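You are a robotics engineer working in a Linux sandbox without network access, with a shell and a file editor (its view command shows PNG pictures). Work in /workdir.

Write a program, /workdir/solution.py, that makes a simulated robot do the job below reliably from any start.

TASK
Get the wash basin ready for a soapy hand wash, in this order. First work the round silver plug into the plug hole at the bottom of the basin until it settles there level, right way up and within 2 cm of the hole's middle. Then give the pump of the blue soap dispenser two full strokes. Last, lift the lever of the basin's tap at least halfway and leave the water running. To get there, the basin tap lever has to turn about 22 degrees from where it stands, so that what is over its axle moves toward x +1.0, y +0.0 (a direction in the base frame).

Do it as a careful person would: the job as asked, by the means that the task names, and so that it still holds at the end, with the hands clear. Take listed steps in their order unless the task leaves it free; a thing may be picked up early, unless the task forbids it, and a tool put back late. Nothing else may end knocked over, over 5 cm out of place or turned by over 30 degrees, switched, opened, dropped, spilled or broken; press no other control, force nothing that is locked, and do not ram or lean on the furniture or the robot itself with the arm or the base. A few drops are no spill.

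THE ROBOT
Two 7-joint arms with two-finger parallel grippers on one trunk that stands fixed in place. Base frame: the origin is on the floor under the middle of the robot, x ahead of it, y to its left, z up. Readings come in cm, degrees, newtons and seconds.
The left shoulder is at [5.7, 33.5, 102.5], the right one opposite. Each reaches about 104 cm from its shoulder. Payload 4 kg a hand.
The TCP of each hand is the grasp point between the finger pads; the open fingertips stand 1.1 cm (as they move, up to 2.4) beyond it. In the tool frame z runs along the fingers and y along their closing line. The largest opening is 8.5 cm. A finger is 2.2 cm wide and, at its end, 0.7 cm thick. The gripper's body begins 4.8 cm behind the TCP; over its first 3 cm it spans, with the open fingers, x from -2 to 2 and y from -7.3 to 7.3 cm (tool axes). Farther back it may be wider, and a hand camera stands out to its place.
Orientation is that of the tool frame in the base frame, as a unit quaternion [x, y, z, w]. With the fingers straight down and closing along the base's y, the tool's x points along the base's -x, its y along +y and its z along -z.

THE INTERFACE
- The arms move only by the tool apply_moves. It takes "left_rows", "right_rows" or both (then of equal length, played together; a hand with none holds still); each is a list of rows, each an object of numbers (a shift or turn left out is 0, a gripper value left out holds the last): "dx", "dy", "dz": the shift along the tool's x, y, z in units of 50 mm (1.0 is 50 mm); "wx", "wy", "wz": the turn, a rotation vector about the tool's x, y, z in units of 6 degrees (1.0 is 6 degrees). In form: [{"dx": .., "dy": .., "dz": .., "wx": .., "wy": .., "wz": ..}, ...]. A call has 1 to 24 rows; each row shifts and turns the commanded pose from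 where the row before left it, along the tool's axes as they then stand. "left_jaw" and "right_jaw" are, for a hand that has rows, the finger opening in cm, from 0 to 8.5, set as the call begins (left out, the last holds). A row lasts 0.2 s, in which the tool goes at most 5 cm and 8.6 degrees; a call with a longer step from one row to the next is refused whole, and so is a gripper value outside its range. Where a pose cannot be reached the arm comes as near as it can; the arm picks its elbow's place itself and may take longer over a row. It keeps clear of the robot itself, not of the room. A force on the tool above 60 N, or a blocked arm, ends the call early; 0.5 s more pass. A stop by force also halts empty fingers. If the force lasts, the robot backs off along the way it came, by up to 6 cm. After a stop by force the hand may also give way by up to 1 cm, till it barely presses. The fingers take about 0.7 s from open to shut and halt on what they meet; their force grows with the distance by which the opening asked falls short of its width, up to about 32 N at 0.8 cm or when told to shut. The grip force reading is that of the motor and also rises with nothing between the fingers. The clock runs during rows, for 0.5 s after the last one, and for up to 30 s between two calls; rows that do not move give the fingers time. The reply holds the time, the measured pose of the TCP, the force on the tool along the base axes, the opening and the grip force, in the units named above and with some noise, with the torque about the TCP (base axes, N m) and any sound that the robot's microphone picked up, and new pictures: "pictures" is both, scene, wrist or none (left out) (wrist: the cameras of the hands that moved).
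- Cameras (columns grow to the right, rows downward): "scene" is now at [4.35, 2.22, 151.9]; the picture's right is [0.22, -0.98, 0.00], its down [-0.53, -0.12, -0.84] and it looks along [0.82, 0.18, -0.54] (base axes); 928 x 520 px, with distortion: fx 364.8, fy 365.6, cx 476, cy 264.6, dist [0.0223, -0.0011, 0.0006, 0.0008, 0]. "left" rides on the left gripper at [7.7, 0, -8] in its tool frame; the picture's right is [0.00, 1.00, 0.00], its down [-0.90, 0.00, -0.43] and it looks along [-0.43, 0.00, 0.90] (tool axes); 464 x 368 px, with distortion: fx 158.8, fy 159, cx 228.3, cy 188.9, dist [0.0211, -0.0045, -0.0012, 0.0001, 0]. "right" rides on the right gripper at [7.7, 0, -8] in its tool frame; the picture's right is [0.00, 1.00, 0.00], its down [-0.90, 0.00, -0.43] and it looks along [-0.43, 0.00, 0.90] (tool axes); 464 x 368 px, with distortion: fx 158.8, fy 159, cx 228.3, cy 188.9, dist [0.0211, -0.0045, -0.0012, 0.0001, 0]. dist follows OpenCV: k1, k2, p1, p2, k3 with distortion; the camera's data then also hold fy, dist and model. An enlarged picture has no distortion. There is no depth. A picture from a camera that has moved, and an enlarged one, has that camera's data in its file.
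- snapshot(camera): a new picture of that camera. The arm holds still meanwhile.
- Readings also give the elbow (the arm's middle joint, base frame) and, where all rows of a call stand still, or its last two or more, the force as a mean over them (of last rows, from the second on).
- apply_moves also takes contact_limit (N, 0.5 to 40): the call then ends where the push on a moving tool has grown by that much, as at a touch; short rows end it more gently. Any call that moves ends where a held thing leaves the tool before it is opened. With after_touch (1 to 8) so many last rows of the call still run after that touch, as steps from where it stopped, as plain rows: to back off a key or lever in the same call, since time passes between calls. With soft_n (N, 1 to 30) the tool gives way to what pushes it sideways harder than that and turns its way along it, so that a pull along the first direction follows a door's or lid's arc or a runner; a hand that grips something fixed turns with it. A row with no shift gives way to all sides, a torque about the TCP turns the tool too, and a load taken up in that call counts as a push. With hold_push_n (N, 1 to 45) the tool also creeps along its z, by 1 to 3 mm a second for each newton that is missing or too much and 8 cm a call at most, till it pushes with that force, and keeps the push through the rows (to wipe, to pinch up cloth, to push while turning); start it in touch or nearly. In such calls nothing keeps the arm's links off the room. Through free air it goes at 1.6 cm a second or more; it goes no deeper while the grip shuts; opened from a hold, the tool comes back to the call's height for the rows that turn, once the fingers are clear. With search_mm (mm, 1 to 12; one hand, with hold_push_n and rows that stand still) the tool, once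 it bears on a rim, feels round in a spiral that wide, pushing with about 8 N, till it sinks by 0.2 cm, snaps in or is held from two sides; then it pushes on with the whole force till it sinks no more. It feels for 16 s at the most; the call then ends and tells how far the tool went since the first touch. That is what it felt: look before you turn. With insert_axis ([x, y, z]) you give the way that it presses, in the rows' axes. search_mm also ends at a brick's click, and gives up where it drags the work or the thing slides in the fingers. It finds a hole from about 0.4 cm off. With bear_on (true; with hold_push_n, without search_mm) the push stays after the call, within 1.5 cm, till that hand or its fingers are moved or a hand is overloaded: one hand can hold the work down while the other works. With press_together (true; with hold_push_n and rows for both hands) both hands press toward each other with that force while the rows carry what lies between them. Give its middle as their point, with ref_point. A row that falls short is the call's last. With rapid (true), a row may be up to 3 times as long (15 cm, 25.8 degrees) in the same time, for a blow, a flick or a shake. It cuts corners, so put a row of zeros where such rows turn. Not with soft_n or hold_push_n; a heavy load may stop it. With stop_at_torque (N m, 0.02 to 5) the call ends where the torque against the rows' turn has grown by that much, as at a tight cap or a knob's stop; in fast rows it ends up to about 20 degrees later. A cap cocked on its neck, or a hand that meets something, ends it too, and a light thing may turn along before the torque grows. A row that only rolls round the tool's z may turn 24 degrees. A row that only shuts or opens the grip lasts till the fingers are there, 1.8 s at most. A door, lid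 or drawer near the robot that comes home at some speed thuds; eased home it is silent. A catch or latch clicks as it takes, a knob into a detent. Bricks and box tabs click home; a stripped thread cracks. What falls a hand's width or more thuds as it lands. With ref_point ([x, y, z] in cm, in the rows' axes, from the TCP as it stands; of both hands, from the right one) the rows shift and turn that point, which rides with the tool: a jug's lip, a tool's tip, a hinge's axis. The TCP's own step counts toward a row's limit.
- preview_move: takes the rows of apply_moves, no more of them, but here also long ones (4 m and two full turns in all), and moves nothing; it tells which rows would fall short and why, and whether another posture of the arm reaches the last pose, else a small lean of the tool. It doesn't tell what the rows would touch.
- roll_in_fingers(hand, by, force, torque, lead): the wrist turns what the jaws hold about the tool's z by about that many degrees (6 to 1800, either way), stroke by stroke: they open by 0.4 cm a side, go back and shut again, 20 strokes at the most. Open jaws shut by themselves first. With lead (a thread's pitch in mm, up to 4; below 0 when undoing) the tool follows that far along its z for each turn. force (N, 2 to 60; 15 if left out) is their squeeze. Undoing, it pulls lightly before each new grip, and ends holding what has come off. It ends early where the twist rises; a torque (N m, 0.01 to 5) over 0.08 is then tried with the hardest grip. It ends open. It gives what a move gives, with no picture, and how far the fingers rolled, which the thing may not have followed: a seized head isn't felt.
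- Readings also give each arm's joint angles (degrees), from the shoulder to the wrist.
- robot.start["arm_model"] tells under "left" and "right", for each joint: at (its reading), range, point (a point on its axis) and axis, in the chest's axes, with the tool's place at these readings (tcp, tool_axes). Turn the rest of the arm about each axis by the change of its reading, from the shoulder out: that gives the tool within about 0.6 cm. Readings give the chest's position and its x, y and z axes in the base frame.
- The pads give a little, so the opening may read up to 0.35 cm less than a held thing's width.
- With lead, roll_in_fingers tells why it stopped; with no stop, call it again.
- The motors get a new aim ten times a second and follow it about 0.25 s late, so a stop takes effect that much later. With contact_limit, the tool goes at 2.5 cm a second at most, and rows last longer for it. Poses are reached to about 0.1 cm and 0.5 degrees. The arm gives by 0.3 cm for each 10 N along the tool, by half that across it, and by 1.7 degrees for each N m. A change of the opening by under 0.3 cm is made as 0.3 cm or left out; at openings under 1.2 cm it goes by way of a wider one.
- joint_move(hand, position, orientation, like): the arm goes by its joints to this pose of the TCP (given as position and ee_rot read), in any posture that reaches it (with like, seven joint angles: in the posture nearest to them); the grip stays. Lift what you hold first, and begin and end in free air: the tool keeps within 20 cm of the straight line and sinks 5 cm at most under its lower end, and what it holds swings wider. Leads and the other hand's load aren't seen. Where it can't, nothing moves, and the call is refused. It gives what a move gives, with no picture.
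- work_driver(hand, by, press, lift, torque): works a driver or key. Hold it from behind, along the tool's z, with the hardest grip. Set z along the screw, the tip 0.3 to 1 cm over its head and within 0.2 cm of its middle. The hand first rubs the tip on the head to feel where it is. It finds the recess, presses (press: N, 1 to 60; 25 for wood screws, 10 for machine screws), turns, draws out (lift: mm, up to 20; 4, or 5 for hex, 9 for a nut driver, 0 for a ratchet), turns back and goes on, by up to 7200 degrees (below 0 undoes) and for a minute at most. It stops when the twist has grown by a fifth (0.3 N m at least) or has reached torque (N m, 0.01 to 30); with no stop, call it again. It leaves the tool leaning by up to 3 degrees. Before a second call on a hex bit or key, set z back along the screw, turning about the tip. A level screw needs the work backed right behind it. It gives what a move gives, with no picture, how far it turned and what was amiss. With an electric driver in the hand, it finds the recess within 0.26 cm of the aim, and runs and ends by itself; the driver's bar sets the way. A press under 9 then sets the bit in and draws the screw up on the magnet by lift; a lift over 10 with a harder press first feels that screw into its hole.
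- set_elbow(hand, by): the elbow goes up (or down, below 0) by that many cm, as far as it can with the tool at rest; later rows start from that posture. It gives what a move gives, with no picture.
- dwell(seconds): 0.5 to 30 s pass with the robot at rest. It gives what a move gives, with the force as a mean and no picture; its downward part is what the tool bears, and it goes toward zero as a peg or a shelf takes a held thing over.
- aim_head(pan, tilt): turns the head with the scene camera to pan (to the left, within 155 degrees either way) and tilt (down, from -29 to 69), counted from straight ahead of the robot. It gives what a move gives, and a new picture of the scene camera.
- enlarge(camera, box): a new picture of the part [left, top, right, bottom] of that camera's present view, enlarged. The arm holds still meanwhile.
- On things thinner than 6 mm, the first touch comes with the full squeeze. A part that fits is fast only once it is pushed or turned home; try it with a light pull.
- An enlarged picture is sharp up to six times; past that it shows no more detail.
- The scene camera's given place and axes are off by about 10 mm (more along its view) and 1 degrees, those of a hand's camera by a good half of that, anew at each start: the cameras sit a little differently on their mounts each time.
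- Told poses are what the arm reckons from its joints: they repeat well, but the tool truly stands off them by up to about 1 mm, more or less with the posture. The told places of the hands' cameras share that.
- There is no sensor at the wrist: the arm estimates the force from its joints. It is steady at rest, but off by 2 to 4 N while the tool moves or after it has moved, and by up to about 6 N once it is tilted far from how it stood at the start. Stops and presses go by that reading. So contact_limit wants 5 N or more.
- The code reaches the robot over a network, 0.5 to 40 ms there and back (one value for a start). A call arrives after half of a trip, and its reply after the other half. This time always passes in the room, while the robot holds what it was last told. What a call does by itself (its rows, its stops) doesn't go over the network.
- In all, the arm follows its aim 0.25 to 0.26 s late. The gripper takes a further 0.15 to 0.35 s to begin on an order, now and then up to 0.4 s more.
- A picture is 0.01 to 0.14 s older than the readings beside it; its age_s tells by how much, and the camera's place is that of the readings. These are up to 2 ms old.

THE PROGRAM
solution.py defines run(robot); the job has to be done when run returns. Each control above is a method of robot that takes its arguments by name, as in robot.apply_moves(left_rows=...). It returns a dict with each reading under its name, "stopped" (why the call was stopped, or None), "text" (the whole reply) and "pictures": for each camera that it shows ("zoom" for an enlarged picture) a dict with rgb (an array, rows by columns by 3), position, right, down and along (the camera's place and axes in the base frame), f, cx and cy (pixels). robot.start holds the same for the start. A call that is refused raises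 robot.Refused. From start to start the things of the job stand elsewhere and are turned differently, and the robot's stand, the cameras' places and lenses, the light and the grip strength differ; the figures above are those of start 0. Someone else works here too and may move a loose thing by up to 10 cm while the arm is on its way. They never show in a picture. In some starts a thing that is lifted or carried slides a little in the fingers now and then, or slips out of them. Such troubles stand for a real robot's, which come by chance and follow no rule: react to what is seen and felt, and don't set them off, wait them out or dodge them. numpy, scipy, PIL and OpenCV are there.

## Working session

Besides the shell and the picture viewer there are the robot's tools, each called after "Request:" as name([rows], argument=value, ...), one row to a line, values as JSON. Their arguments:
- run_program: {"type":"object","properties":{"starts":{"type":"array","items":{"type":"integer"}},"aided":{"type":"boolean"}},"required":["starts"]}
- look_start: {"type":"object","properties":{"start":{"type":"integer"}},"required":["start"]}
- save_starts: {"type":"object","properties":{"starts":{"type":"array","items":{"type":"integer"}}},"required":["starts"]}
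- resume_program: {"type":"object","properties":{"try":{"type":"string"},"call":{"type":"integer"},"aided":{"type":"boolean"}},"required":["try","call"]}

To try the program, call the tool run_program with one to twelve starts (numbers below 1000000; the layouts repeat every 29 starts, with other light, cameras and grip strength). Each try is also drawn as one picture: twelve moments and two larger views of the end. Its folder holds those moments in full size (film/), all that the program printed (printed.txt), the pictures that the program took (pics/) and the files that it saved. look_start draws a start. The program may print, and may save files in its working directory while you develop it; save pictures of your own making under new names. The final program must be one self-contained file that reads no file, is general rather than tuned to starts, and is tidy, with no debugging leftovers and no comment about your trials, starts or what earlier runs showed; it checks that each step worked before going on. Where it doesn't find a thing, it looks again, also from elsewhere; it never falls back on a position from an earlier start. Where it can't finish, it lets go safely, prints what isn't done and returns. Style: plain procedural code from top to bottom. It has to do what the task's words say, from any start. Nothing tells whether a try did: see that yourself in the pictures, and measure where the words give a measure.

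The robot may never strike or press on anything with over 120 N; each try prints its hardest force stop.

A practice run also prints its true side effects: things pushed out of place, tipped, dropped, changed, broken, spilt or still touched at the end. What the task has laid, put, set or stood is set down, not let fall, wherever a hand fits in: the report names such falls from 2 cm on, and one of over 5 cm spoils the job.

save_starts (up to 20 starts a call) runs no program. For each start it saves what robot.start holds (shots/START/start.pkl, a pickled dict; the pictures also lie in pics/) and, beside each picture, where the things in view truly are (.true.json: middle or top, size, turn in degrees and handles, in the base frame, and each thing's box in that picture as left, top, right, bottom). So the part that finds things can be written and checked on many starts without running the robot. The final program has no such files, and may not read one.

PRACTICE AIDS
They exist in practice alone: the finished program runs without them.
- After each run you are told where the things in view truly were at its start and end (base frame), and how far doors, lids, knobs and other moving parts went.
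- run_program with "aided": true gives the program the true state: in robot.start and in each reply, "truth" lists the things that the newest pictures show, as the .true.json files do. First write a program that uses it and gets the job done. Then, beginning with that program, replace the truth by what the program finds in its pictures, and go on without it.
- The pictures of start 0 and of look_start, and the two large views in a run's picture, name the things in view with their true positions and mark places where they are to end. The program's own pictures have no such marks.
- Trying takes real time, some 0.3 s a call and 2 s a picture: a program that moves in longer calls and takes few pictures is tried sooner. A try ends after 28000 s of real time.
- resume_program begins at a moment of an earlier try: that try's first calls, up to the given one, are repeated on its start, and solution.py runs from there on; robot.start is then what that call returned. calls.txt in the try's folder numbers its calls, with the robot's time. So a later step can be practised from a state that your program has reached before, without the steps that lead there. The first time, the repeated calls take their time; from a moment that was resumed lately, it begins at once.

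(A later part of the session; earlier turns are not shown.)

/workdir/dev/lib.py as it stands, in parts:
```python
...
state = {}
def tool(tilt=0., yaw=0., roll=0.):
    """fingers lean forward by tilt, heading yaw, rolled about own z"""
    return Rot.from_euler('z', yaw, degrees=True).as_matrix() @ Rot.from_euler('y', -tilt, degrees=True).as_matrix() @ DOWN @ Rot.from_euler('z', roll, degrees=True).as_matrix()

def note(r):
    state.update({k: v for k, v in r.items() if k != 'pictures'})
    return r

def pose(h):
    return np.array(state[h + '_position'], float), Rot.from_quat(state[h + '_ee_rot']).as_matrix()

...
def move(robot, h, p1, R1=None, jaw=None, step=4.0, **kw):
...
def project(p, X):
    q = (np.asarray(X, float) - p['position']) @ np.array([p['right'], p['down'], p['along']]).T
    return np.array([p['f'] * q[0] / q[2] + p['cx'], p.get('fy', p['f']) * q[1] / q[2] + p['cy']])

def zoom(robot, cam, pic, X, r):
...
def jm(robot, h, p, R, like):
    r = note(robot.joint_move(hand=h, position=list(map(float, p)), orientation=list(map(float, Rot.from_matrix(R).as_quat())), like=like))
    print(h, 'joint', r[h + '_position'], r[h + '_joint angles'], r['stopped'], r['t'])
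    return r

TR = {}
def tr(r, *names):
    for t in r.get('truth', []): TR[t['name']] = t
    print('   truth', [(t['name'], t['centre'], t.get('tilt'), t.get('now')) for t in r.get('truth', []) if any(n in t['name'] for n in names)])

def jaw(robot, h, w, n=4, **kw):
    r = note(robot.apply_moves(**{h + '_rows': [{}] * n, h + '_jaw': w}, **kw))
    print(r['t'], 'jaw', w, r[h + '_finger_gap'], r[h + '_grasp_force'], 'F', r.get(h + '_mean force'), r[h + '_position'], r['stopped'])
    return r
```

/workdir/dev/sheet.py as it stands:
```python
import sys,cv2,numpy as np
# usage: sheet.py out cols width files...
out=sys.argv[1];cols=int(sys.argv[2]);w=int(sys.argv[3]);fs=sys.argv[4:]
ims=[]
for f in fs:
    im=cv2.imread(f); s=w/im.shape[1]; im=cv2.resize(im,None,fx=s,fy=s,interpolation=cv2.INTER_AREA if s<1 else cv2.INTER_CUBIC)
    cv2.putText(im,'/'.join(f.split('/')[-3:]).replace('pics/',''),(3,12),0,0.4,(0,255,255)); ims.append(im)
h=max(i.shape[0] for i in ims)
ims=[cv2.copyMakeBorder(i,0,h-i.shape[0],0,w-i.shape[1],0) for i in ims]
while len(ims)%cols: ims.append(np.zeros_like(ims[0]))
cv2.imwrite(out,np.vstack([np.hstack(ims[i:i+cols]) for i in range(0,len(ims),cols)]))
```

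```bash
cd /workdir; cat > dev/e3.py <<'EOF'
def brief(r, h):
    print('   ', r['t'], r[h+'_position'], r[h+'_ee_rot'], 'F', r[h+'_ft_force'], r['stopped'], [l for l in r['text'].split('\n') if not l.startswith(('left','right','chest','head','t:','stopped'))])
    tr(r, 'soap')

def row(R, d):
    v = R.T @ np.array(d, float) / 5
    return {'dx': float(v[0]), 'dy': float(v[1]), 'dz': float(v[2])}

def run(robot):
    note(robot.start)
    p, R = pose('right')
    ax = list(map(float, R.T @ [0, 0, -1.]))
    r = note(robot.apply_moves(right_rows=[row(R, [0, 0, -.3])] * 8, contact_limit=5)); brief(r, 'right')
    for f in (20, 28, 34, 40, 45):
        try:
            r = note(robot.apply_moves(right_rows=[{}] * 15, hold_push_n=f, insert_axis=ax, pictures='wrist')); brief(r, 'right')
        except robot.Refused as e:
            print('refused', e); break
        if r['stopped']: break
    r = note(robot.apply_moves(right_rows=[row(R, [0, 0, .5])] * 7 + [{}] * 3, pictures='wrist')); brief(r, 'right')
    r = note(robot.apply_moves(right_rows=[row(R, [0, 0, .5])] * 7 + [{}] * 3, pictures='wrist')); brief(r, 'right')
    r = note(robot.apply_moves(right_rows=[row(R, [0, 0, -.3])] * 24, contact_limit=5)); brief(r, 'right')
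    r = note(robot.apply_moves(right_rows=[row(R, [0, 0, -.4])] * 20 + [{}] * 3, pictures='wrist')); brief(r, 'right')
    r = note(robot.apply_moves(right_rows=[row(R, [0, 0, .5])] * 20 + [{}] * 3, pictures='wrist')); brief(r, 'right')
EOF
cat dev/lib.py dev/e3.py > solution.py
```

```text
(no output)
```

Request:
resume_program(try="runs/006_start4", call=22, aided=true)

```text
start 4: the program ran to its end; ended at 74 s after 7 calls; force stops 0; side effects: blue soap pump was pressed out of turn; picture: runs/008_start4/film.png
truly, at the start (base frame, cm): basin plug middle [82.4, 41.2, 89.0], turned 17.0 degrees; soap dispenser pump middle [98.9, -15.2, 105.7], slid to -0.0 (shut 0.0, open 1.4); basin tap lever middle [91.6, -0.5, 95.7], turned to -0.0 degrees (shut 0.0, open 28.0)
truly, at the end (base frame, cm): basin plug middle [77.4, 0.5, 75.5], turned -6.0 degrees; soap dispenser pump middle [99.0, -15.2, 105.7], slid to -0.0 (shut 0.0, open 1.4); basin tap lever middle [91.6, -0.5, 95.7], turned to -0.0 degrees (shut 0.0, open 28.0); hair spray can cap middle [100.0, -30.0, 107.0], turned -135.0 degrees; soap dispenser middle [99.8, -15.7, 95.6], turned -120.0 degrees; mini rose water bottle cap middle [101.5, -23.3, 95.7], turned -110.0 degrees; shampoo flip cap middle [97.8, -36.7, 103.8], turned to -0.0 degrees (shut 0.0, open 130.0); hair spray can middle [100.0, -30.0, 97.9], turned -135.0 degrees; mini rose water bottle middle [101.5, -23.3, 92.0], turned -110.0 degrees; shampoo bottle middle [97.8, -36.7, 95.5], turned -160.0 degrees; shower gel bottle middle [87.4, -39.5, 97.0], turned -168.0 degrees
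truly, parts that move: soap dispenser pump slides from 0 (shut) to 14 (open) mm: -0 at the start, -0 to -0 on the way, -0 at the end; basin tap lever turns from 0 (shut) to 28 (open) degrees: -0 at the start, -0 to -0 on the way, -0 at the end; shampoo flip cap turns from 0 (shut) to 130 (open) degrees: -0 at the start, -0 to -0 on the way, -0 at the end
    48.6 [97.99, -15.98, 108.22] [0.824, 0.055, 0.562, -0.039] F [-2.0, -2.0, 0.4] stopped in row 7 (right hand): the force on the tool changed by as much as was asked; the commanded pose now lies on the row's line, as far along as the tool got []
   truth [('soap dispenser', [99.8, -15.7, 95.6], 0, None)]
    52.6 [98.05, -15.92, 108.11] [0.809, 0.053, 0.584, -0.043] F [-3.3, -2.7, 2.9] stopped in row 15 (right hand): the arm was blocked; the commanded pose is now the measured one ['stops so far: 1']
   truth [('soap dispenser', [99.9, -15.7, 95.7], 0, None)]
    55.1 [97.9, -16.03, 110.89] [0.812, 0.054, 0.58, -0.042] F [-2.3, -0.4, -2.9] None ['stops so far: 1']
   truth [('soap dispenser', [99.8, -15.7, 95.6], 0, None)]
    57.7 [97.68, -16.11, 114.34] [0.812, 0.053, 0.58, -0.042] F [-1.7, -0.6, -2.9] None ['stops so far: 1']
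   truth [('soap dispenser', [99.8, -15.7, 95.6], 0, None)]
    63.0 [97.91, -15.99, 108.11] [0.81, 0.054, 0.583, -0.043] F [-2.3, -3.1, -0.9] stopped in row 24 (right hand): the force on the tool changed by as much as was asked; the commanded pose now lies on the row's line, as far along as the tool got ['stops so far: 1']
   truth [('soap dispenser', [99.8, -15.7, 95.6], 0, None)]
    68.6 [98.57, -15.82, 107.88] [0.774, 0.05, 0.629, -0.048] F [-3.8, -3.3, 8.6] stopped in row 23 (right hand): the arm was blocked; the commanded pose is now the measured one ['stops so far: 2']
   truth [('soap dispenser', [99.9, -15.7, 95.7], 1, None)]
    73.8 [97.07, -16.24, 116.26] [0.782, 0.051, 0.619, -0.048] F [-1.7, -2.3, -2.2] None ['stops so far: 2']
   truth [('soap dispenser pump', [99.0, -15.2, 105.7], None, -0.0), ('soap dispenser', [99.8, -15.7, 95.6], 0, None)]
```

```bash
cd /workdir; d=$(ls -d runs/* | tail -1); sed -e "s/soap dispenser //g" $d/printed.txt | cut -c1-400 | head -12
```

```text
    48.6 [97.99, -15.98, 108.22] [0.824, 0.055, 0.562, -0.039] F [-2.0, -2.0, 0.4] stopped in row 7 (right hand): the force on the tool changed by as much as was asked; the commanded pose now lies on the row's line, as far along as the tool got []
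   truth [('soap dispenser', [99.8, -15.7, 95.6], 0, None)]
    52.6 [98.05, -15.92, 108.11] [0.809, 0.053, 0.584, -0.043] F [-3.3, -2.7, 2.9] stopped in row 15 (right hand): the arm was blocked; the commanded pose is now the measured one ['stops so far: 1']
   truth [('soap dispenser', [99.9, -15.7, 95.7], 0, None)]
    55.1 [97.9, -16.03, 110.89] [0.812, 0.054, 0.58, -0.042] F [-2.3, -0.4, -2.9] None ['stops so far: 1']
   truth [('soap dispenser', [99.8, -15.7, 95.6], 0, None)]
    57.7 [97.68, -16.11, 114.34] [0.812, 0.053, 0.58, -0.042] F [-1.7, -0.6, -2.9] None ['stops so far: 1']
   truth [('soap dispenser', [99.8, -15.7, 95.6], 0, None)]
    63.0 [97.91, -15.99, 108.11] [0.81, 0.054, 0.583, -0.043] F [-2.3, -3.1, -0.9] stopped in row 24 (right hand): the force on the tool changed by as much as was asked; the commanded pose now lies on the row's line, as far along as the tool got ['stops so far: 1']
   truth [('soap dispenser', [99.8, -15.7, 95.6], 0, None)]
    68.6 [98.57, -15.82, 107.88] [0.774, 0.05, 0.629, -0.048] F [-3.8, -3.3, 8.6] stopped in row 23 (right hand): the arm was blocked; the commanded pose is now the measured one ['stops so far: 2']
   truth [('soap dispenser', [99.9, -15.7, 95.7], 1, None)]
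```

```bash
cd /workdir; cat >> dev/lib.py <<'EOF'

def brief(r, h):
    print('   ', r['t'], r[h+'_position'], r[h+'_ee_rot'], 'F', r[h+'_ft_force'], (r['stopped'] or '')[:60], [l for l in r['text'].split('\n') if not l.startswith(('left','right','chest','head','t:','stopped'))])

def row(R, d, w=(0, 0, 0)):
    v = R.T @ np.array(d, float) / 5
    return {'dx': float(v[0]), 'dy': float(v[1]), 'dz': float(v[2]), 'wx': w[0] / 6, 'wy': w[1] / 6, 'wz': w[2] / 6}
EOF
cat > dev/e4.py <<'EOF'
def run(robot):
    note(robot.start); tr(robot.start)
    jm(robot, 'right', [40, -40, 115], tool(35, 0, 180), [0, -10, 0, 105, 0, 50, 0])
    jm(robot, 'left', [40, 38, 115], tool(35, 0, 180), [0, -10, 0, 105, 0, 50, 0])
    tr(note(robot.aim_head(pan=0, tilt=38)), 'plug')
    piv = np.array(TR['basin tap lever']['pivot'])
    H = piv + [-16.2, 1, -20.4]
    R = tool(38, 0, 180); z = R[:, 2]
    for k in range(3):
        P = np.array(TR['basin plug']['centre']) + [0, 0, .7]
        r = move(robot, 'left', P + [0, 0, 6] - 1.2 * z, R, jaw=7, pictures='wrist'); tr(r, 'plug')
        P = np.array(TR['basin plug']['centre']) + [0, 0, .7]
        r = move(robot, 'left', P - 1.2 * z + [0, 0, 2.5], R)
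        r = move(robot, 'left', P - 1.2 * z, R, step=0.5, contact_limit=6)
        r = jaw(robot, 'left', 0, 5, pictures='wrist'); tr(r, 'plug')
        if r['left_finger_gap'] > 4: break
    r = move(robot, 'left', P - 1.2 * z + [0, 0, 3.5], R)
    R = tool(38, -22, 180); z = R[:, 2]
    r = move(robot, 'left', H + [-1, 20, 19.5], R)
    r = move(robot, 'left', H + [-7, 3.5, 7.5], R)
    r = move(robot, 'left', H - 1.2 * z + [-2, 0.8, 4.5], R)
    r = move(robot, 'left', H - 1.2 * z + [0, 0, 3.0], R)
    r = move(robot, 'left', H - 1.2 * z + [0, 0, -1], R, step=0.3, contact_limit=6)
    r = jaw(robot, 'left', 6.5, pictures='wrist'); tr(r, 'plug')
    tip = R @ [-0.8, 0, 2.3]
    r = move(robot, 'left', H - tip + [0, 0, 4], R)
    r = jaw(robot, 'left', 0)
    r = move(robot, 'left', H - tip + [0, 0, 1], R, step=0.3, contact_limit=6); brief(r, 'left')
    r = note(robot.apply_moves(left_rows=[row(R, [0, 0, -.4])] * 6 + [{}] * 3)); brief(r, 'left')
    r = note(robot.apply_moves(left_rows=[row(R, [0, 0, -.4])] * 12 + [row(R, [0, 0, 1.2])] * 8, contact_limit=22, after_touch=8, pictures='wrist')); brief(r, 'left'); tr(r, 'plug')
    r = move(robot, 'left', H + [-11, 4, 23], R, jaw=8.5)
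    r = move(robot, 'left', [45, 35, 112], tool(35, 0, 180), pictures='scene'); tr(r, 'plug')
    U = np.array(TR['soap dispenser pump']['handles'][0])
    R = tool(68, 8, 180); z = R[:, 2]
    r = move(robot, 'right', U + [-12, -2, 5], R, jaw=8.5, pictures='wrist'); tr(r, 'soap')
    U = np.array(TR['soap dispenser pump']['handles'][0])
    tip = R @ [-0.8, 0, 2.3]
    for k in range(2):
        r = move(robot, 'right', U - tip + [0, 0, 1.5], R, jaw=0)
        r = note(robot.apply_moves(right_rows=[row(R, [0, 0, -.3])] * 8, contact_limit=5)); brief(r, 'right')
        r = note(robot.apply_moves(right_rows=[row(R, [0, 0, -.5])] * 3 + [{}] * 2)); brief(r, 'right')
        r = note(robot.apply_moves(right_rows=[row(R, [-0.04, 0, -.5])] * 18 + [row(R, [0, 0, 1.])] * 4, contact_limit=35, after_touch=4)); brief(r, 'right'); tr(r, 'soap')
        r = note(robot.apply_moves(right_rows=[{}] * 5, pictures='wrist')); brief(r, 'right'); tr(r, 'soap')
    r = move(robot, 'right', U + [-15, 0, 5], R, jaw=8.5, pictures='wrist'); tr(r, 'soap')
    robot.enlarge(camera='right', box=[130, 100, 330, 260])
    r = move(robot, 'right', [45, -35, 112], tool(35, 0, 180), pictures='scene'); tr(r, 'plug', 'lever')
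    zoom(robot, 'scene', r['pictures']['scene'], piv + [0, -10, -4], 18)
EOF
cat dev/lib.py dev/e4.py > solution.py
```

```text
(no output)
```

Request:
run_program(starts=[4], aided=true)

```text
start 4: the program ran to its end; ended at 81 s after 36 calls; force stops 1, the hardest at 60 N; side effects: spilled 4 ml or g; picture: runs/009_start4/film.png
truly, at the start (base frame, cm): basin plug middle [82.4, 41.2, 89.0], turned 17.0 degrees; soap dispenser pump middle [98.9, -15.2, 105.7], slid to -0.0 (shut 0.0, open 1.4); basin tap lever middle [91.6, -0.5, 95.7], turned to -0.0 degrees (shut 0.0, open 28.0)
truly, at the end (base frame, cm): basin plug middle [77.9, 0.2, 75.5], turned -6.0 degrees; soap dispenser pump middle [98.9, -15.2, 105.7], slid to -0.0 (shut 0.0, open 1.4); basin tap lever middle [91.6, -0.5, 95.7], turned to -0.0 degrees (shut 0.0, open 28.0); shower gel flip cap middle [87.4, -39.5, 106.8], turned to -0.0 degrees (shut 0.0, open 130.0); shower wall-side door middle [81.0, -58.7, 101.7], turned to 31.0 degrees (shut 0.0, open 36.0)
truly, parts that move: soap dispenser pump slides from 0 (shut) to 14 (open) mm: -0 at the start, -0 to -0 on the way, -0 at the end; basin tap lever turns from 0 (shut) to 28 (open) degrees: -0 at the start, -0 to -0 on the way, -0 at the end; vanity first door turns from 0 (shut) to 88 (open) degrees: 0 at the start, 0 to 0 on the way, 0 at the end; vanity centre door turns from 0 (shut) to 88 (open) degrees: 0 at the start, 0 to 0 on the way, 0 at the end; vanity second door turns from 0 (shut) to 88 (open) degrees: 0 at the start, 0 to 0 on the way, 0 at the end; vanity fourth door turns from 0 (shut) to 88 (open) degrees: 0 at the start, 0 to 0 on the way, 0 at the end; shower gel flip cap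 turns from 0 (shut) to 130 (open) degrees: -0 at the start, -0 to -0 on the way, -0 at the end; shampoo flip cap turns from 0 (shut) to 130 (open) degrees: -0 at the start, -0 to -0 on the way, -0 at the end
F [-1.6, -0.3, -1.4] stopped in row 8 (right hand): the force on the tool changed ['stops so far: 1, the hardest at 60 N']
    58.8 [97.87, -15.92, 108.14] [0.819, 0.059, 0.569, -0.043] F [-2.8, -3.3, 6.7]  ['stops so far: 1, the hardest at 60 N']
    63.9 [97.89, -16.05, 110.36] [0.794, 0.056, 0.604, -0.047] F [-1.2, -1.4, -1.3]  ['a touch in row 16; it went on from row 19', 'stops so far: 1, the hardest at 60 N']
   truth [('soap dispenser pump', [98.9, -15.2, 105.7], None, -0.0), ('soap dispenser', [99.8, -15.7, 95.6], 0, None)]
    65.4 [97.88, -16.03, 110.35] [0.793, 0.055, 0.605, -0.046] F [-1.1, -1.4, -1.4]  ['stops so far: 1, the hardest at 60 N']
   truth [('soap dispenser pump', [98.9, -15.2, 105.7], None, -0.0), ('soap dispenser', [99.8, -15.7, 95.6], 0, None)]
66.2 r [ 97.98 -15.87 109.44] err [-0.    0.09  0.04] 0.3 F [-2.6, -0.9, -2.9] gap 0.0 [14 54  6 47  0 11 -6] 
    68.2 [97.96, -15.94, 108.23] [0.828, 0.056, 0.557, -0.038] F [-1.6, -2.0, -0.2] stopped in row 8 (right hand): the force on the tool changed ['stops so far: 1, the hardest at 60 N']
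    69.7 [97.93, -15.92, 108.14] [0.821, 0.056, 0.567, -0.039] F [-2.8, -3.4, 8.3]  ['stops so far: 1, the hardest at 60 N']
    75.0 [97.93, -15.96, 110.45] [0.792, 0.053, 0.606, -0.044] F [-2.2, -2.4, -2.4]  ['a touch in row 17; it went on from row 19', 'stops so far: 1, the hardest at 60 N']
   truth [('soap dispenser pump', [98.9, -15.2, 105.7], None, -0.0), ('soap dispenser', [99.8, -15.7, 95.6], 0, None)]
    76.5 [97.93, -15.94, 110.4] [0.792, 0.053, 0.606, -0.044] F [-2.3, -2.5, -2.5]  ['stops so far: 1, the hardest at 60 N']
   truth [('soap dispenser pump', [98.9, -15.2, 105.7], None, -0.0), ('soap dispenser', [99.8, -15.7, 95.6], 0, None)]
78.0 r [ 84.75 -15.74 111.23] err [-0.05 -0.04 -0.07] 0.3 F [-3.0, -2.2, -2.6] gap 8.48 [23 35 14 83 -2 -5 -7] 
   truth [('soap dispenser pump', [98.9, -15.2, 105.7], None, -0.0), ('soap dispenser', [99.8, -15.7, 95.6], 0, None)]
81.1 r [ 44.96 -34.82 112.03] err [-0.04  0.18  0.03] 0.1 F [0.0, -0.7, 0.1] gap 8.48 [ 22 -15  20 115   8  44  -5] 
   truth [('basin plug', [77.9, 0.2, 75.5], 0, None), ('basin tap lever', [91.6, -0.5, 95.7], None, -0.0)]
zoom scene [452, 182, 566, 296] {'position': array([  4.21,  -0.  , 150.97]), 'right': array([ 4.e-04, -1.e+00,  0.e+00]), 'down': array([-6.165e-01, -2.000e-04, -7.874e-01]), 'along': array([ 7.874e-01,  3.000e-04, -6.165e-01]), 'f': 1562.6, 'cx': 313.9, 'cy': 375.5, 'age_s': 0.02, 'rgb': (518, 928, 3)}
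```

```bash
cd /workdir; d=$(ls -d runs/* | tail -1); sed -e "s/soap dispenser //g" $d/printed.txt | cut -c1-250 | sed -n 16,36p; python3 dev/sheet.py pics/a.png 2 700 $d/pics/*zoom.png
```

```text
33.0 l [76.56  0.81 77.1 ] err [-0.06  0.03  2.65] 0.6 F [-0.5, -2.5, 1.4] gap 5.36 [ 29  60   8  76 -24   8  18] stopped in row 6 (
34.7 jaw 6.5 6.55 0.1 F [0.08, -2.16, 1.56] [76.58, 0.85, 77.1] None
   truth [('basin plug', [77.3, 0.4, 75.8], 1, None)]
36.2 l [76.6   0.71 80.71] err [ 0.03 -0.08 -0.09] 0.2 F [0.7, -1.8, -0.9] gap 6.55 [ 31  56  10  75 -24  12  16] 
39.1 jaw 0 0.0 26.0 F [0.7, -1.74, -0.89] [76.6, 0.74, 80.81] None
41.5 l [76.64  0.76 79.09] err [ 0.07 -0.03  1.29] 0.2 F [0.1, -2.5, 0.8] gap 0.0 [ 30  58   9  75 -24  10  16] stopped in row 9 (
    41.5 [76.64, 0.76, 79.09] [0.928, -0.181, 0.319, 0.061] F [0.1, -2.5, 0.8] stopped in row 9 (left hand): the force on the tool changed  []
    43.8 [76.78, 0.66, 78.99] [0.925, -0.179, 0.329, 0.063] F [-10.3, 1.8, 24.9]  []
    44.8 [77.0, 0.58, 79.03] [0.924, -0.179, 0.332, 0.064] F [-0.7, -1.7, 2.2] stopped in row 3 (left hand): the force on the tool passed i ['stops so far: 1, the hardest at 60 N']
   truth [('basin plug', [77.9, 0.2, 75.5], 0, None)]
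47.0 l [66.29  4.48 97.36] err [-0.01 -0.02 -0.14] 0.1 F [-0.5, -1.6, -1.2] gap 8.53 [ 38  31  18  93 -19  20  12] 
50.3 l [ 45.09  34.93 112.16] err [ 0.09 -0.07  0.16] 0.2 F [0.2, -1.3, -1.2] gap 8.53 [ 43 -18  34 115  20  47 -17] 
   truth [('basin plug', [77.9, 0.2, 75.5], 0, None)]
53.6 r [ 87.84 -17.65 111.34] err [0.04 0.05 0.04] 0.3 F [0.4, -3.8, -2.6] gap 8.53 [17 38  9 76  0 -1 -6] 
   truth [('pump', [98.9, -15.2, 105.7], None, -0.0), ('soap dispenser', [99.8, -15.7, 95.6], 0, None)]
55.3 r [ 97.9  -15.99 109.38] err [-0.08 -0.03 -0.02] 0.4 F [-1.9, -1.7, -2.3] gap 0.0 [13 54  5 48  1 10 -5] 
    57.3 [97.91, -15.92, 108.21] [0.825, 0.06, 0.561, -0.042] F [-1.6, -0.3, -1.4] stopped in row 8 (right hand): the force on the tool changed ['stops so far: 1, the hardest at 60 N']
    58.8 [97.87, -15.92, 108.14] [0.819, 0.059, 0.569, -0.043] F [-2.8, -3.3, 6.7]  ['stops so far: 1, the hardest at 60 N']
    63.9 [97.89, -16.05, 110.36] [0.794, 0.056, 0.604, -0.047] F [-1.2, -1.4, -1.3]  ['a touch in row 16; it went on from row 19', 'stops so far: 1, the hardest at 60 N']
   truth [('pump', [98.9, -15.2, 105.7], None, -0.0), ('soap dispenser', [99.8, -15.7, 95.6], 0, None)]
    65.4 [97.88, -16.03, 110.35] [0.793, 0.055, 0.605, -0.046] F [-1.1, -1.4, -1.4]  ['stops so far: 1, the hardest at 60 N']
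```

View /workdir/pics/a.png

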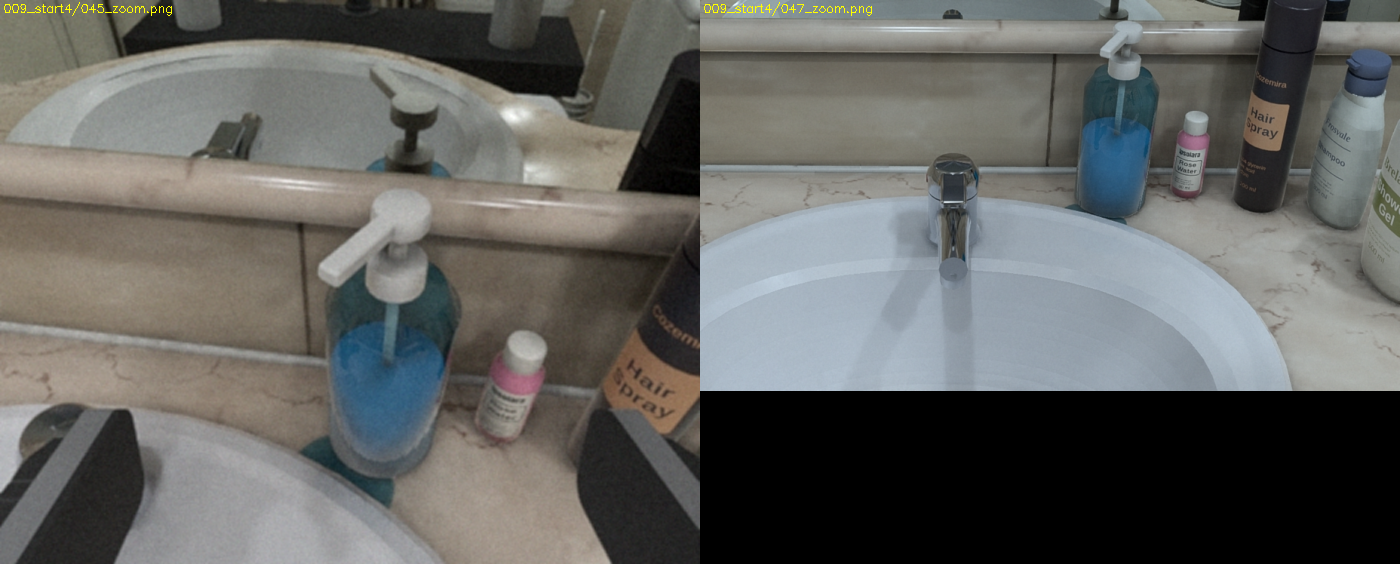

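```bash
cd /workdir; cat > dev/e5.py <<'EOF'
def run(robot):
    note(robot.start)
    piv = np.array([93.5, -0.5, 94.9])
    R = tool(70, 0, 180); z = R[:, 2]
    L = piv + [-5.7, 0, 1.5]
    r = move(robot, 'right', L + [-8, 0, 5], R)
    r = move(robot, 'right', L - 1.2 * z + [-2, 0, 2], R, jaw=4.5)
    r = move(robot, 'right', L - 1.2 * z + [0, 0, 0.3], R, step=0.5, contact_limit=6)
    r = jaw(robot, 'right', 0, 5, pictures='wrist'); tr(r, 'lever')
    p0, R0 = pose('right')
    for a in (8, 16, 24, 28):
        Q = Rot.from_euler('y', a, degrees=True).as_matrix()
        r = move(robot, 'right', piv + Q @ (p0 - piv), Rot.from_euler('y', a / 2, degrees=True).as_matrix() @ R0, pictures='wrist'); tr(r, 'lever')
    r = jaw(robot, 'right', 4.5)
    p, R = pose('right')
    r = move(robot, 'right', p - 6 * R[:, 2], pictures='wrist'); tr(r, 'lever')
    r = move(robot, 'right', [45, -35, 112], tool(35, 0, 180), pictures='scene'); tr(r, 'plug', 'lever')
    for k in range(3):
        robot.dwell(seconds=20)
        robot.enlarge(camera='scene', box=[370, 220, 580, 380])
EOF
cat dev/lib.py dev/e5.py > solution.py
```

```text
(no output)
```

Request:
resume_program(try="runs/009_start4", call=33, aided=true)

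```text
start 4: the program ran to its end; ended at 160 s after 17 calls; force stops 1, the hardest at 60 N; side effects: none; picture: runs/010_start4/film.png
truly, at the start (base frame, cm): basin plug middle [82.4, 41.2, 89.0], turned 17.0 degrees; soap dispenser pump middle [98.9, -15.2, 105.7], slid to -0.0 (shut 0.0, open 1.4); basin tap lever middle [91.6, -0.5, 95.7], turned to -0.0 degrees (shut 0.0, open 28.0)
truly, at the end (base frame, cm): basin plug middle [77.8, 0.2, 75.5], turned -6.0 degrees; soap dispenser pump middle [98.9, -15.2, 105.7], slid to -0.0 (shut 0.0, open 1.4); basin tap lever middle [92.2, -0.5, 96.5], turned to 28.0 degrees (shut 0.0, open 28.0); shower gel flip cap middle [87.4, -39.5, 106.8], turned to -0.0 degrees (shut 0.0, open 130.0); shower wall-side door middle [81.0, -58.7, 101.7], turned to 31.0 degrees (shut 0.0, open 36.0)
truly, parts that move: soap dispenser pump slides from 0 (shut) to 14 (open) mm: -0 at the start, -0 to -0 on the way, -0 at the end; basin tap lever turns from 0 (shut) to 28 (open) degrees: -0 at the start, -0 to 28 on the way, 28 at the end; vanity first door turns from 0 (shut) to 88 (open) degrees: 0 at the start, 0 to 0 on the way, 0 at the end; vanity centre door turns from 0 (shut) to 88 (open) degrees: 0 at the start, 0 to 0 on the way, 0 at the end; vanity second door turns from 0 (shut) to 88 (open) degrees: 0 at the start, 0 to 0 on the way, 0 at the end; vanity fourth door turns from 0 (shut) to 88 (open) degrees: 0 at the start, 0 to 0 on the way, 0 at the end; shower gel flip cap turns from 0 (shut) to 130 (open) degrees: -0 at the start, -0 to -0 on the way, -0 at the end; shampoo flip cap turns from 0 (shut) to 130 (open) degrees: -0 at the start, -0 to -0 on the way, -0 at the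 end
80.3 r [ 79.93  -0.61 101.38] err [ 0.13 -0.11 -0.02] 0.4 F [-1.0, -1.2, -2.7] gap 8.48 [ 65  58  59  83 -33  -2 -19] 
82.0 r [84.59 -0.27 98.82] err [-0.08  0.23  0.01] 0.3 F [-0.6, -2.2, -1.8] gap 4.47 [ 60  64  58  74 -34   0 -20] 
84.5 r [86.69 -0.59 97.16] err [ 0.02 -0.09  0.05] 0.3 F [-3.2, -1.8, -3.0] gap 4.47 [ 57  67  57  70 -34   1 -21] 
86.7 jaw 0 2.21 36.9 F [-2.57, -1.29, -1.67] [86.69, -0.51, 97.17] None
   truth [('basin tap lever', [91.6, -0.5, 95.7], None, 0.0)]
87.5 r [86.79 -0.48 97.4 ] err [-0.28  0.03 -0.7 ] 0.8 F [-3.9, 1.7, -6.4] gap 2.21 [ 55  65  56  66 -33   8 -19] 
   truth [('basin tap lever', [91.6, -0.5, 95.7], None, 0.5)]
88.2 r [87.22 -0.47 98.4 ] err [-0.36  0.04 -0.56] 1.3 F [-12.4, -0.6, -8.8] gap 2.21 [ 52  63  55  61 -32  17 -18] 
   truth [('basin tap lever', [91.8, -0.5, 96.0], None, 10.8)]
88.9 r [88.21 -0.45 99.68] err [ 0.01  0.06 -0.06] 0.3 F [-11.0, -0.4, -11.5] gap 2.21 [ 49  63  54  54 -31  24 -19] 
   truth [('basin tap lever', [92.2, -0.5, 96.5], None, 28.0)]
89.7 r [88.26 -0.47 99.79] err [-0.29  0.04 -0.31] 0.4 F [-20.2, -2.3, -9.7] gap 2.21 [ 48  63  54  51 -31  28 -18] 
   truth [('basin tap lever', [92.2, -0.5, 96.5], None, 28.0)]
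92.0 jaw 4.5 4.47 0.1 F [-2.41, -1.14, -0.47] [88.26, -0.47, 99.79] None
93.7 r [ 84.08  -0.78 104.64] err [ 0.78 -0.3   1.48] 2.2 F [-1.3, -1.0, -1.2] gap 4.47 [ 54  55  55  62 -29  24 -17] 
   truth [('basin tap lever', [92.2, -0.5, 96.5], None, 28.0)]
98.7 r [ 45.05 -35.13 112.1 ] err [ 0.05 -0.13  0.1 ] 0.2 F [0.5, -0.8, -0.5] gap 4.47 [129  17 153 115 -27  50  35] 
   truth [('basin plug', [77.8, 0.2, 75.5], 0, None), ('basin tap lever', [92.2, -0.5, 96.5], None, 28.0)]
```

```bash
cd /workdir; d=$(ls -d runs/* | tail -1); python3 dev/sheet.py pics/a.png 3 500 $(ls $d/pics/*zoom.png | tail -3)
```

```text
(no output)
```

View /workdir/pics/a.png

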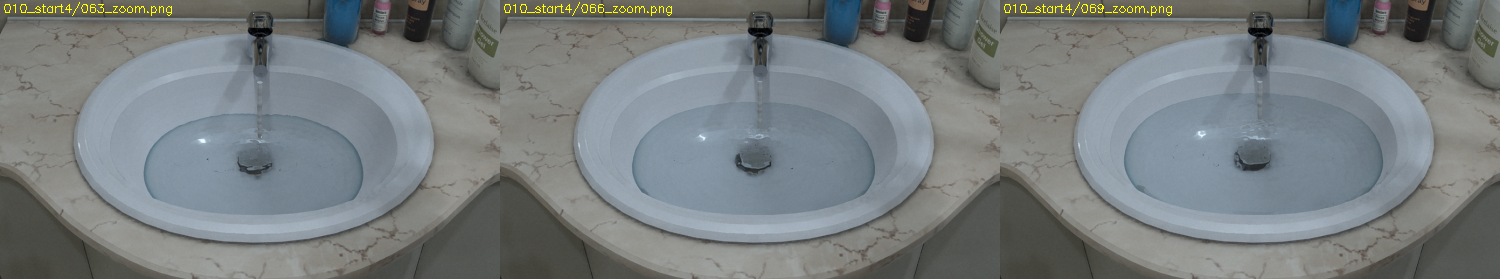

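```bash
cd /workdir; cat > dev/e6.py <<'EOF'
import pickle
DATA = []
SH = {'left': np.array([6, 33, 102.5]), 'right': np.array([6, -33, 102.5])}

def rec(tag, h, r, cam):
    for t in r.get('truth', []): TR[t['name']] = t
    DATA.append(dict(tag=tag, hand=h, pic=r['pictures'][cam], pose=pose(h) if h else None, gap=state[h + '_finger_gap'] if h else None, truth=dict(TR)))
    return r['pictures'][cam]

def zrec(robot, tag, h, pic, X, rad):
    u, v = project(pic, X)
    s = pic['f'] * rad / ((np.array(X) - pic['position']) @ pic['along'])
    Hh, W = pic['rgb'].shape[:2]
    r = robot.enlarge(camera=h or 'scene', box=[int(max(0, u - s)), int(max(0, v - s)), int(min(W, u + s)), int(min(Hh, v + s))])
    return rec(tag, h, r, 'zoom')

def head(h, X):
    d = np.array(X) - SH[h]
    return np.degrees(np.arctan2(d[1], d[0]))

def over(robot, h, H):
    R = tool(42, head(h, H), 180)
    f = R[:, 2] * [1, 1, 0]; f /= np.linalg.norm(f)
    move(robot, h, H - 14 * f + [0, 0, 28], R, jaw=8.5)
    pic = rec('over', h, move(robot, h, H - 8 * f + [0, 0, 16], R, pictures='wrist'), h)
    p, R = pose(h)
    zrec(robot, 'fingers', h, pic, p + R @ [0, 0, 0], 6.5)
    return pic, f

def body(robot):
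    note(robot.start); tr(robot.start)
    jm(robot, 'right', [38, -38, 115], tool(35, 0, 180), [0, -10, 0, 105, 0, 50, 0])
    jm(robot, 'left', [38, 38, 115], tool(35, 0, 180), [0, -10, 0, 105, 0, 50, 0])
    pic = rec('head', None, note(robot.aim_head(pan=0, tilt=38)), 'scene')
    piv = np.array(TR['basin tap lever']['pivot'])
    H = piv + [-16.2, 1, -20.4]
    zrec(robot, 'head_left', None, pic, piv + [-10, 35, -6], 22)
    h = 'left' if H[1] > -25 else 'right'
    pic, f = over(robot, h, H)
    zrec(robot, 'hole', h, pic, H, 7)
    move(robot, h, H + [-8, 8, 24])
    for k in range(3):
        P = np.array(TR['basin plug']['centre']) * [1, 1, 0] + [0, 0, 88]
        for th in range(42, 60):
            R = tool(th, 0, 180)
            if np.linalg.norm(P + [0, 0, 4] - 32 * R[:, 2] - SH[h]) < 70: break
        pic = rec('plug_far', h, move(robot, h, P + [-8, 0, 13], R, jaw=7, pictures='wrist'), h)
        def grasp():
            P = np.array(TR['basin plug']['centre']) * [1, 1, 0] + [0, 0, 88]
            t = np.tan(np.radians(th))
            return P + [0.65 * (t - 1 / t), 0, 0.3] - R @ [-1.1, 0, 1.95]
        pic = rec('plug_near', h, move(robot, h, grasp() + [-2, 0, 4], R, pictures='wrist'), h)
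        zrec(robot, 'plug_zoom', h, pic, TR['basin plug']['centre'], 5)
        G = grasp()
        move(robot, h, G + [0, 0, 2], R)
        move(robot, h, G, R, step=0.5, contact_limit=6)
        r = jaw(robot, h, 0, 4)
        if r[h + '_finger_gap'] > 4: break
        move(robot, h, G + [-2, 0, 4], R, jaw=7)
        rec('lost', h, move(robot, h, G + [-8, 0, 10], R, pictures='wrist'), h)
    held = R.T @ (np.array(TR['basin plug']['centre']) - G)
    pic = rec('held', h, move(robot, h, G + [0, 0, 3.3], R, pictures='wrist'), h); print(TR['basin plug'])
    th2 = min(th, 45)
    R = tool(th2, head(h, H), 180)
    move(robot, h, H + [-5, 14, 19.5], R)
    move(robot, h, H - 5 * f + [0, 3, 9], R)
    S = H + [0, 0, 1] - R @ held
    pic = rec('held2', h, move(robot, h, S - 2.5 * f + [0, 0, 3], R, pictures='wrist'), h); print(TR['basin plug'])
    zrec(robot, 'held_zoom', h, pic, S - 2.5 * f + [0, 0, 3] + R @ held, 4.5)
    p, R1 = pose(h)
    S = H + [0, 0, 1] - (np.array(TR['basin plug']['centre']) - p)
    if state[h + '_finger_gap'] < 4:
        print('LOST', TR['basin plug']); rec('lost', h, move(robot, h, H - 8 * f + [0, 0, 16], R, jaw=8.5, pictures='wrist'), h); print(TR['basin plug']); return
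    move(robot, h, S + [0, 0, 1.8], R)
    move(robot, h, S + [0, 0, -1], R, step=0.3, contact_limit=6)
    r = jaw(robot, h, 7, 5)
    pic = rec('seated', h, move(robot, h, S - 4 * f + [0, 0, 5], R, pictures='wrist'), h); print(TR['basin plug'])
    zrec(robot, 'seated_zoom', h, pic, H + [0, 0, 1], 5.5)
    move(robot, h, H - 14 * f + [0, 0, 28], R)
    if h == 'left':
        move(robot, h, [40, 36, 114], tool(35, 0, 180))
        over(robot, 'right', H)
        move(robot, 'right', H + [-10, -8, 32])
    h = 'right'
    U = np.array(TR['soap dispenser pump']['handles'][0])
    R = tool(68, head(h, U), 180)
    f = R[:, 2] * [1, 1, 0]; f /= np.linalg.norm(f)
    pic = rec('pump_far', h, move(robot, h, U - 14 * f + [0, 0, 5], R, jaw=8.5, pictures='wrist'), h)
    U = np.array(TR['soap dispenser pump']['handles'][0])
    zrec(robot, 'pump_far_zoom', h, pic, U - [0, 0, 4], 9)
    tip = np.array([-1.1, 0, 2.4])
    pic = rec('pump_near', h, move(robot, h, U - R @ tip - 3 * f + [0, 0, 1.5], R, pictures='wrist'), h)
    U = np.array(TR['soap dispenser pump']['handles'][0])
    zrec(robot, 'pump_near_zoom', h, pic, U - [0, 0, 2], 5)
    for k in range(2):
        r = move(robot, h, U - R @ tip + [0, 0, 1.5], R, jaw=0)
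        r = note(robot.apply_moves(right_rows=[row(R, [0, 0, -.3])] * 9, contact_limit=5))
        p, Q = pose(h); t0 = p + Q @ tip
        d = np.array([0, 0, -.5]) - 0.08 * f
        r = note(robot.apply_moves(right_rows=[row(R, d)] * 3 + [{}] * 2)); brief(r, h)
        p, Q = pose(h); print('   pre', (p + Q @ tip - t0).round(2))
        up = row(R, [0, 0, 1.])
        r = note(robot.apply_moves(right_rows=[row(R, d)] * 20 + [up] * 4, contact_limit=35, after_touch=4)); brief(r, h)
        p, Q = pose(h); t1 = p + Q @ tip - Q @ R.T @ [0, 0, 4.]
        print('STROKE', (t0 - U).round(2), (t1 - t0).round(2))
    rec('pump_after', h, move(robot, h, U - 14 * f + [0, 0, 5], R, jaw=8.5, pictures='wrist'), h); print(TR['soap dispenser'])
    if piv[1] > 2:
        move(robot, h, [40, -36, 114], tool(35, 0, 180)); h = 'left'
    R = tool(70, 0, 180); z = R[:, 2]
    L = piv + [-5.7, 0, 1.5]
    pic = rec('tap', h, move(robot, h, L + [-10, 0, 4], R, jaw=8.5, pictures='wrist'), h)
    zrec(robot, 'tap_zoom', h, pic, L + [1, 0, -1], 8)
    r = move(robot, h, L - 1.2 * z + [-2, 0, 2], R, jaw=4.5)
    r = move(robot, h, L - 1.2 * z + [0, 0, 0.3], R, step=0.5, contact_limit=6)
    r = jaw(robot, h, 0, 4)
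    p0, R0 = pose(h)
    for a in (8, 16, 22, 26):
        Q = Rot.from_euler('y', a, degrees=True).as_matrix()
        r = move(robot, h, piv + Q @ (p0 - piv), Rot.from_euler('y', a / 2, degrees=True).as_matrix() @ R0, pictures='wrist'); tr(r, 'lever')
    r = jaw(robot, h, 4.5)
    p, Q = pose(h)
    r = move(robot, h, p - 5 * Q[:, 2])
    pic = rec('tap_open', h, move(robot, h, L + [-10, 0, 4], R, jaw=8.5, pictures='wrist'), h)
    zrec(robot, 'tap_open_zoom', h, pic, L + [1, 0, -1], 8)
    rec('end', None, move(robot, h, [42, 36 if h == 'left' else -36, 114], tool(35, 0, 180), pictures='scene'), 'scene')

def run(robot):
    try:
        body(robot)
    finally:
        pickle.dump(DATA, open('data.pkl', 'wb'))
EOF
cat dev/lib.py dev/e6.py > solution.py
```

```text
(no output)
```

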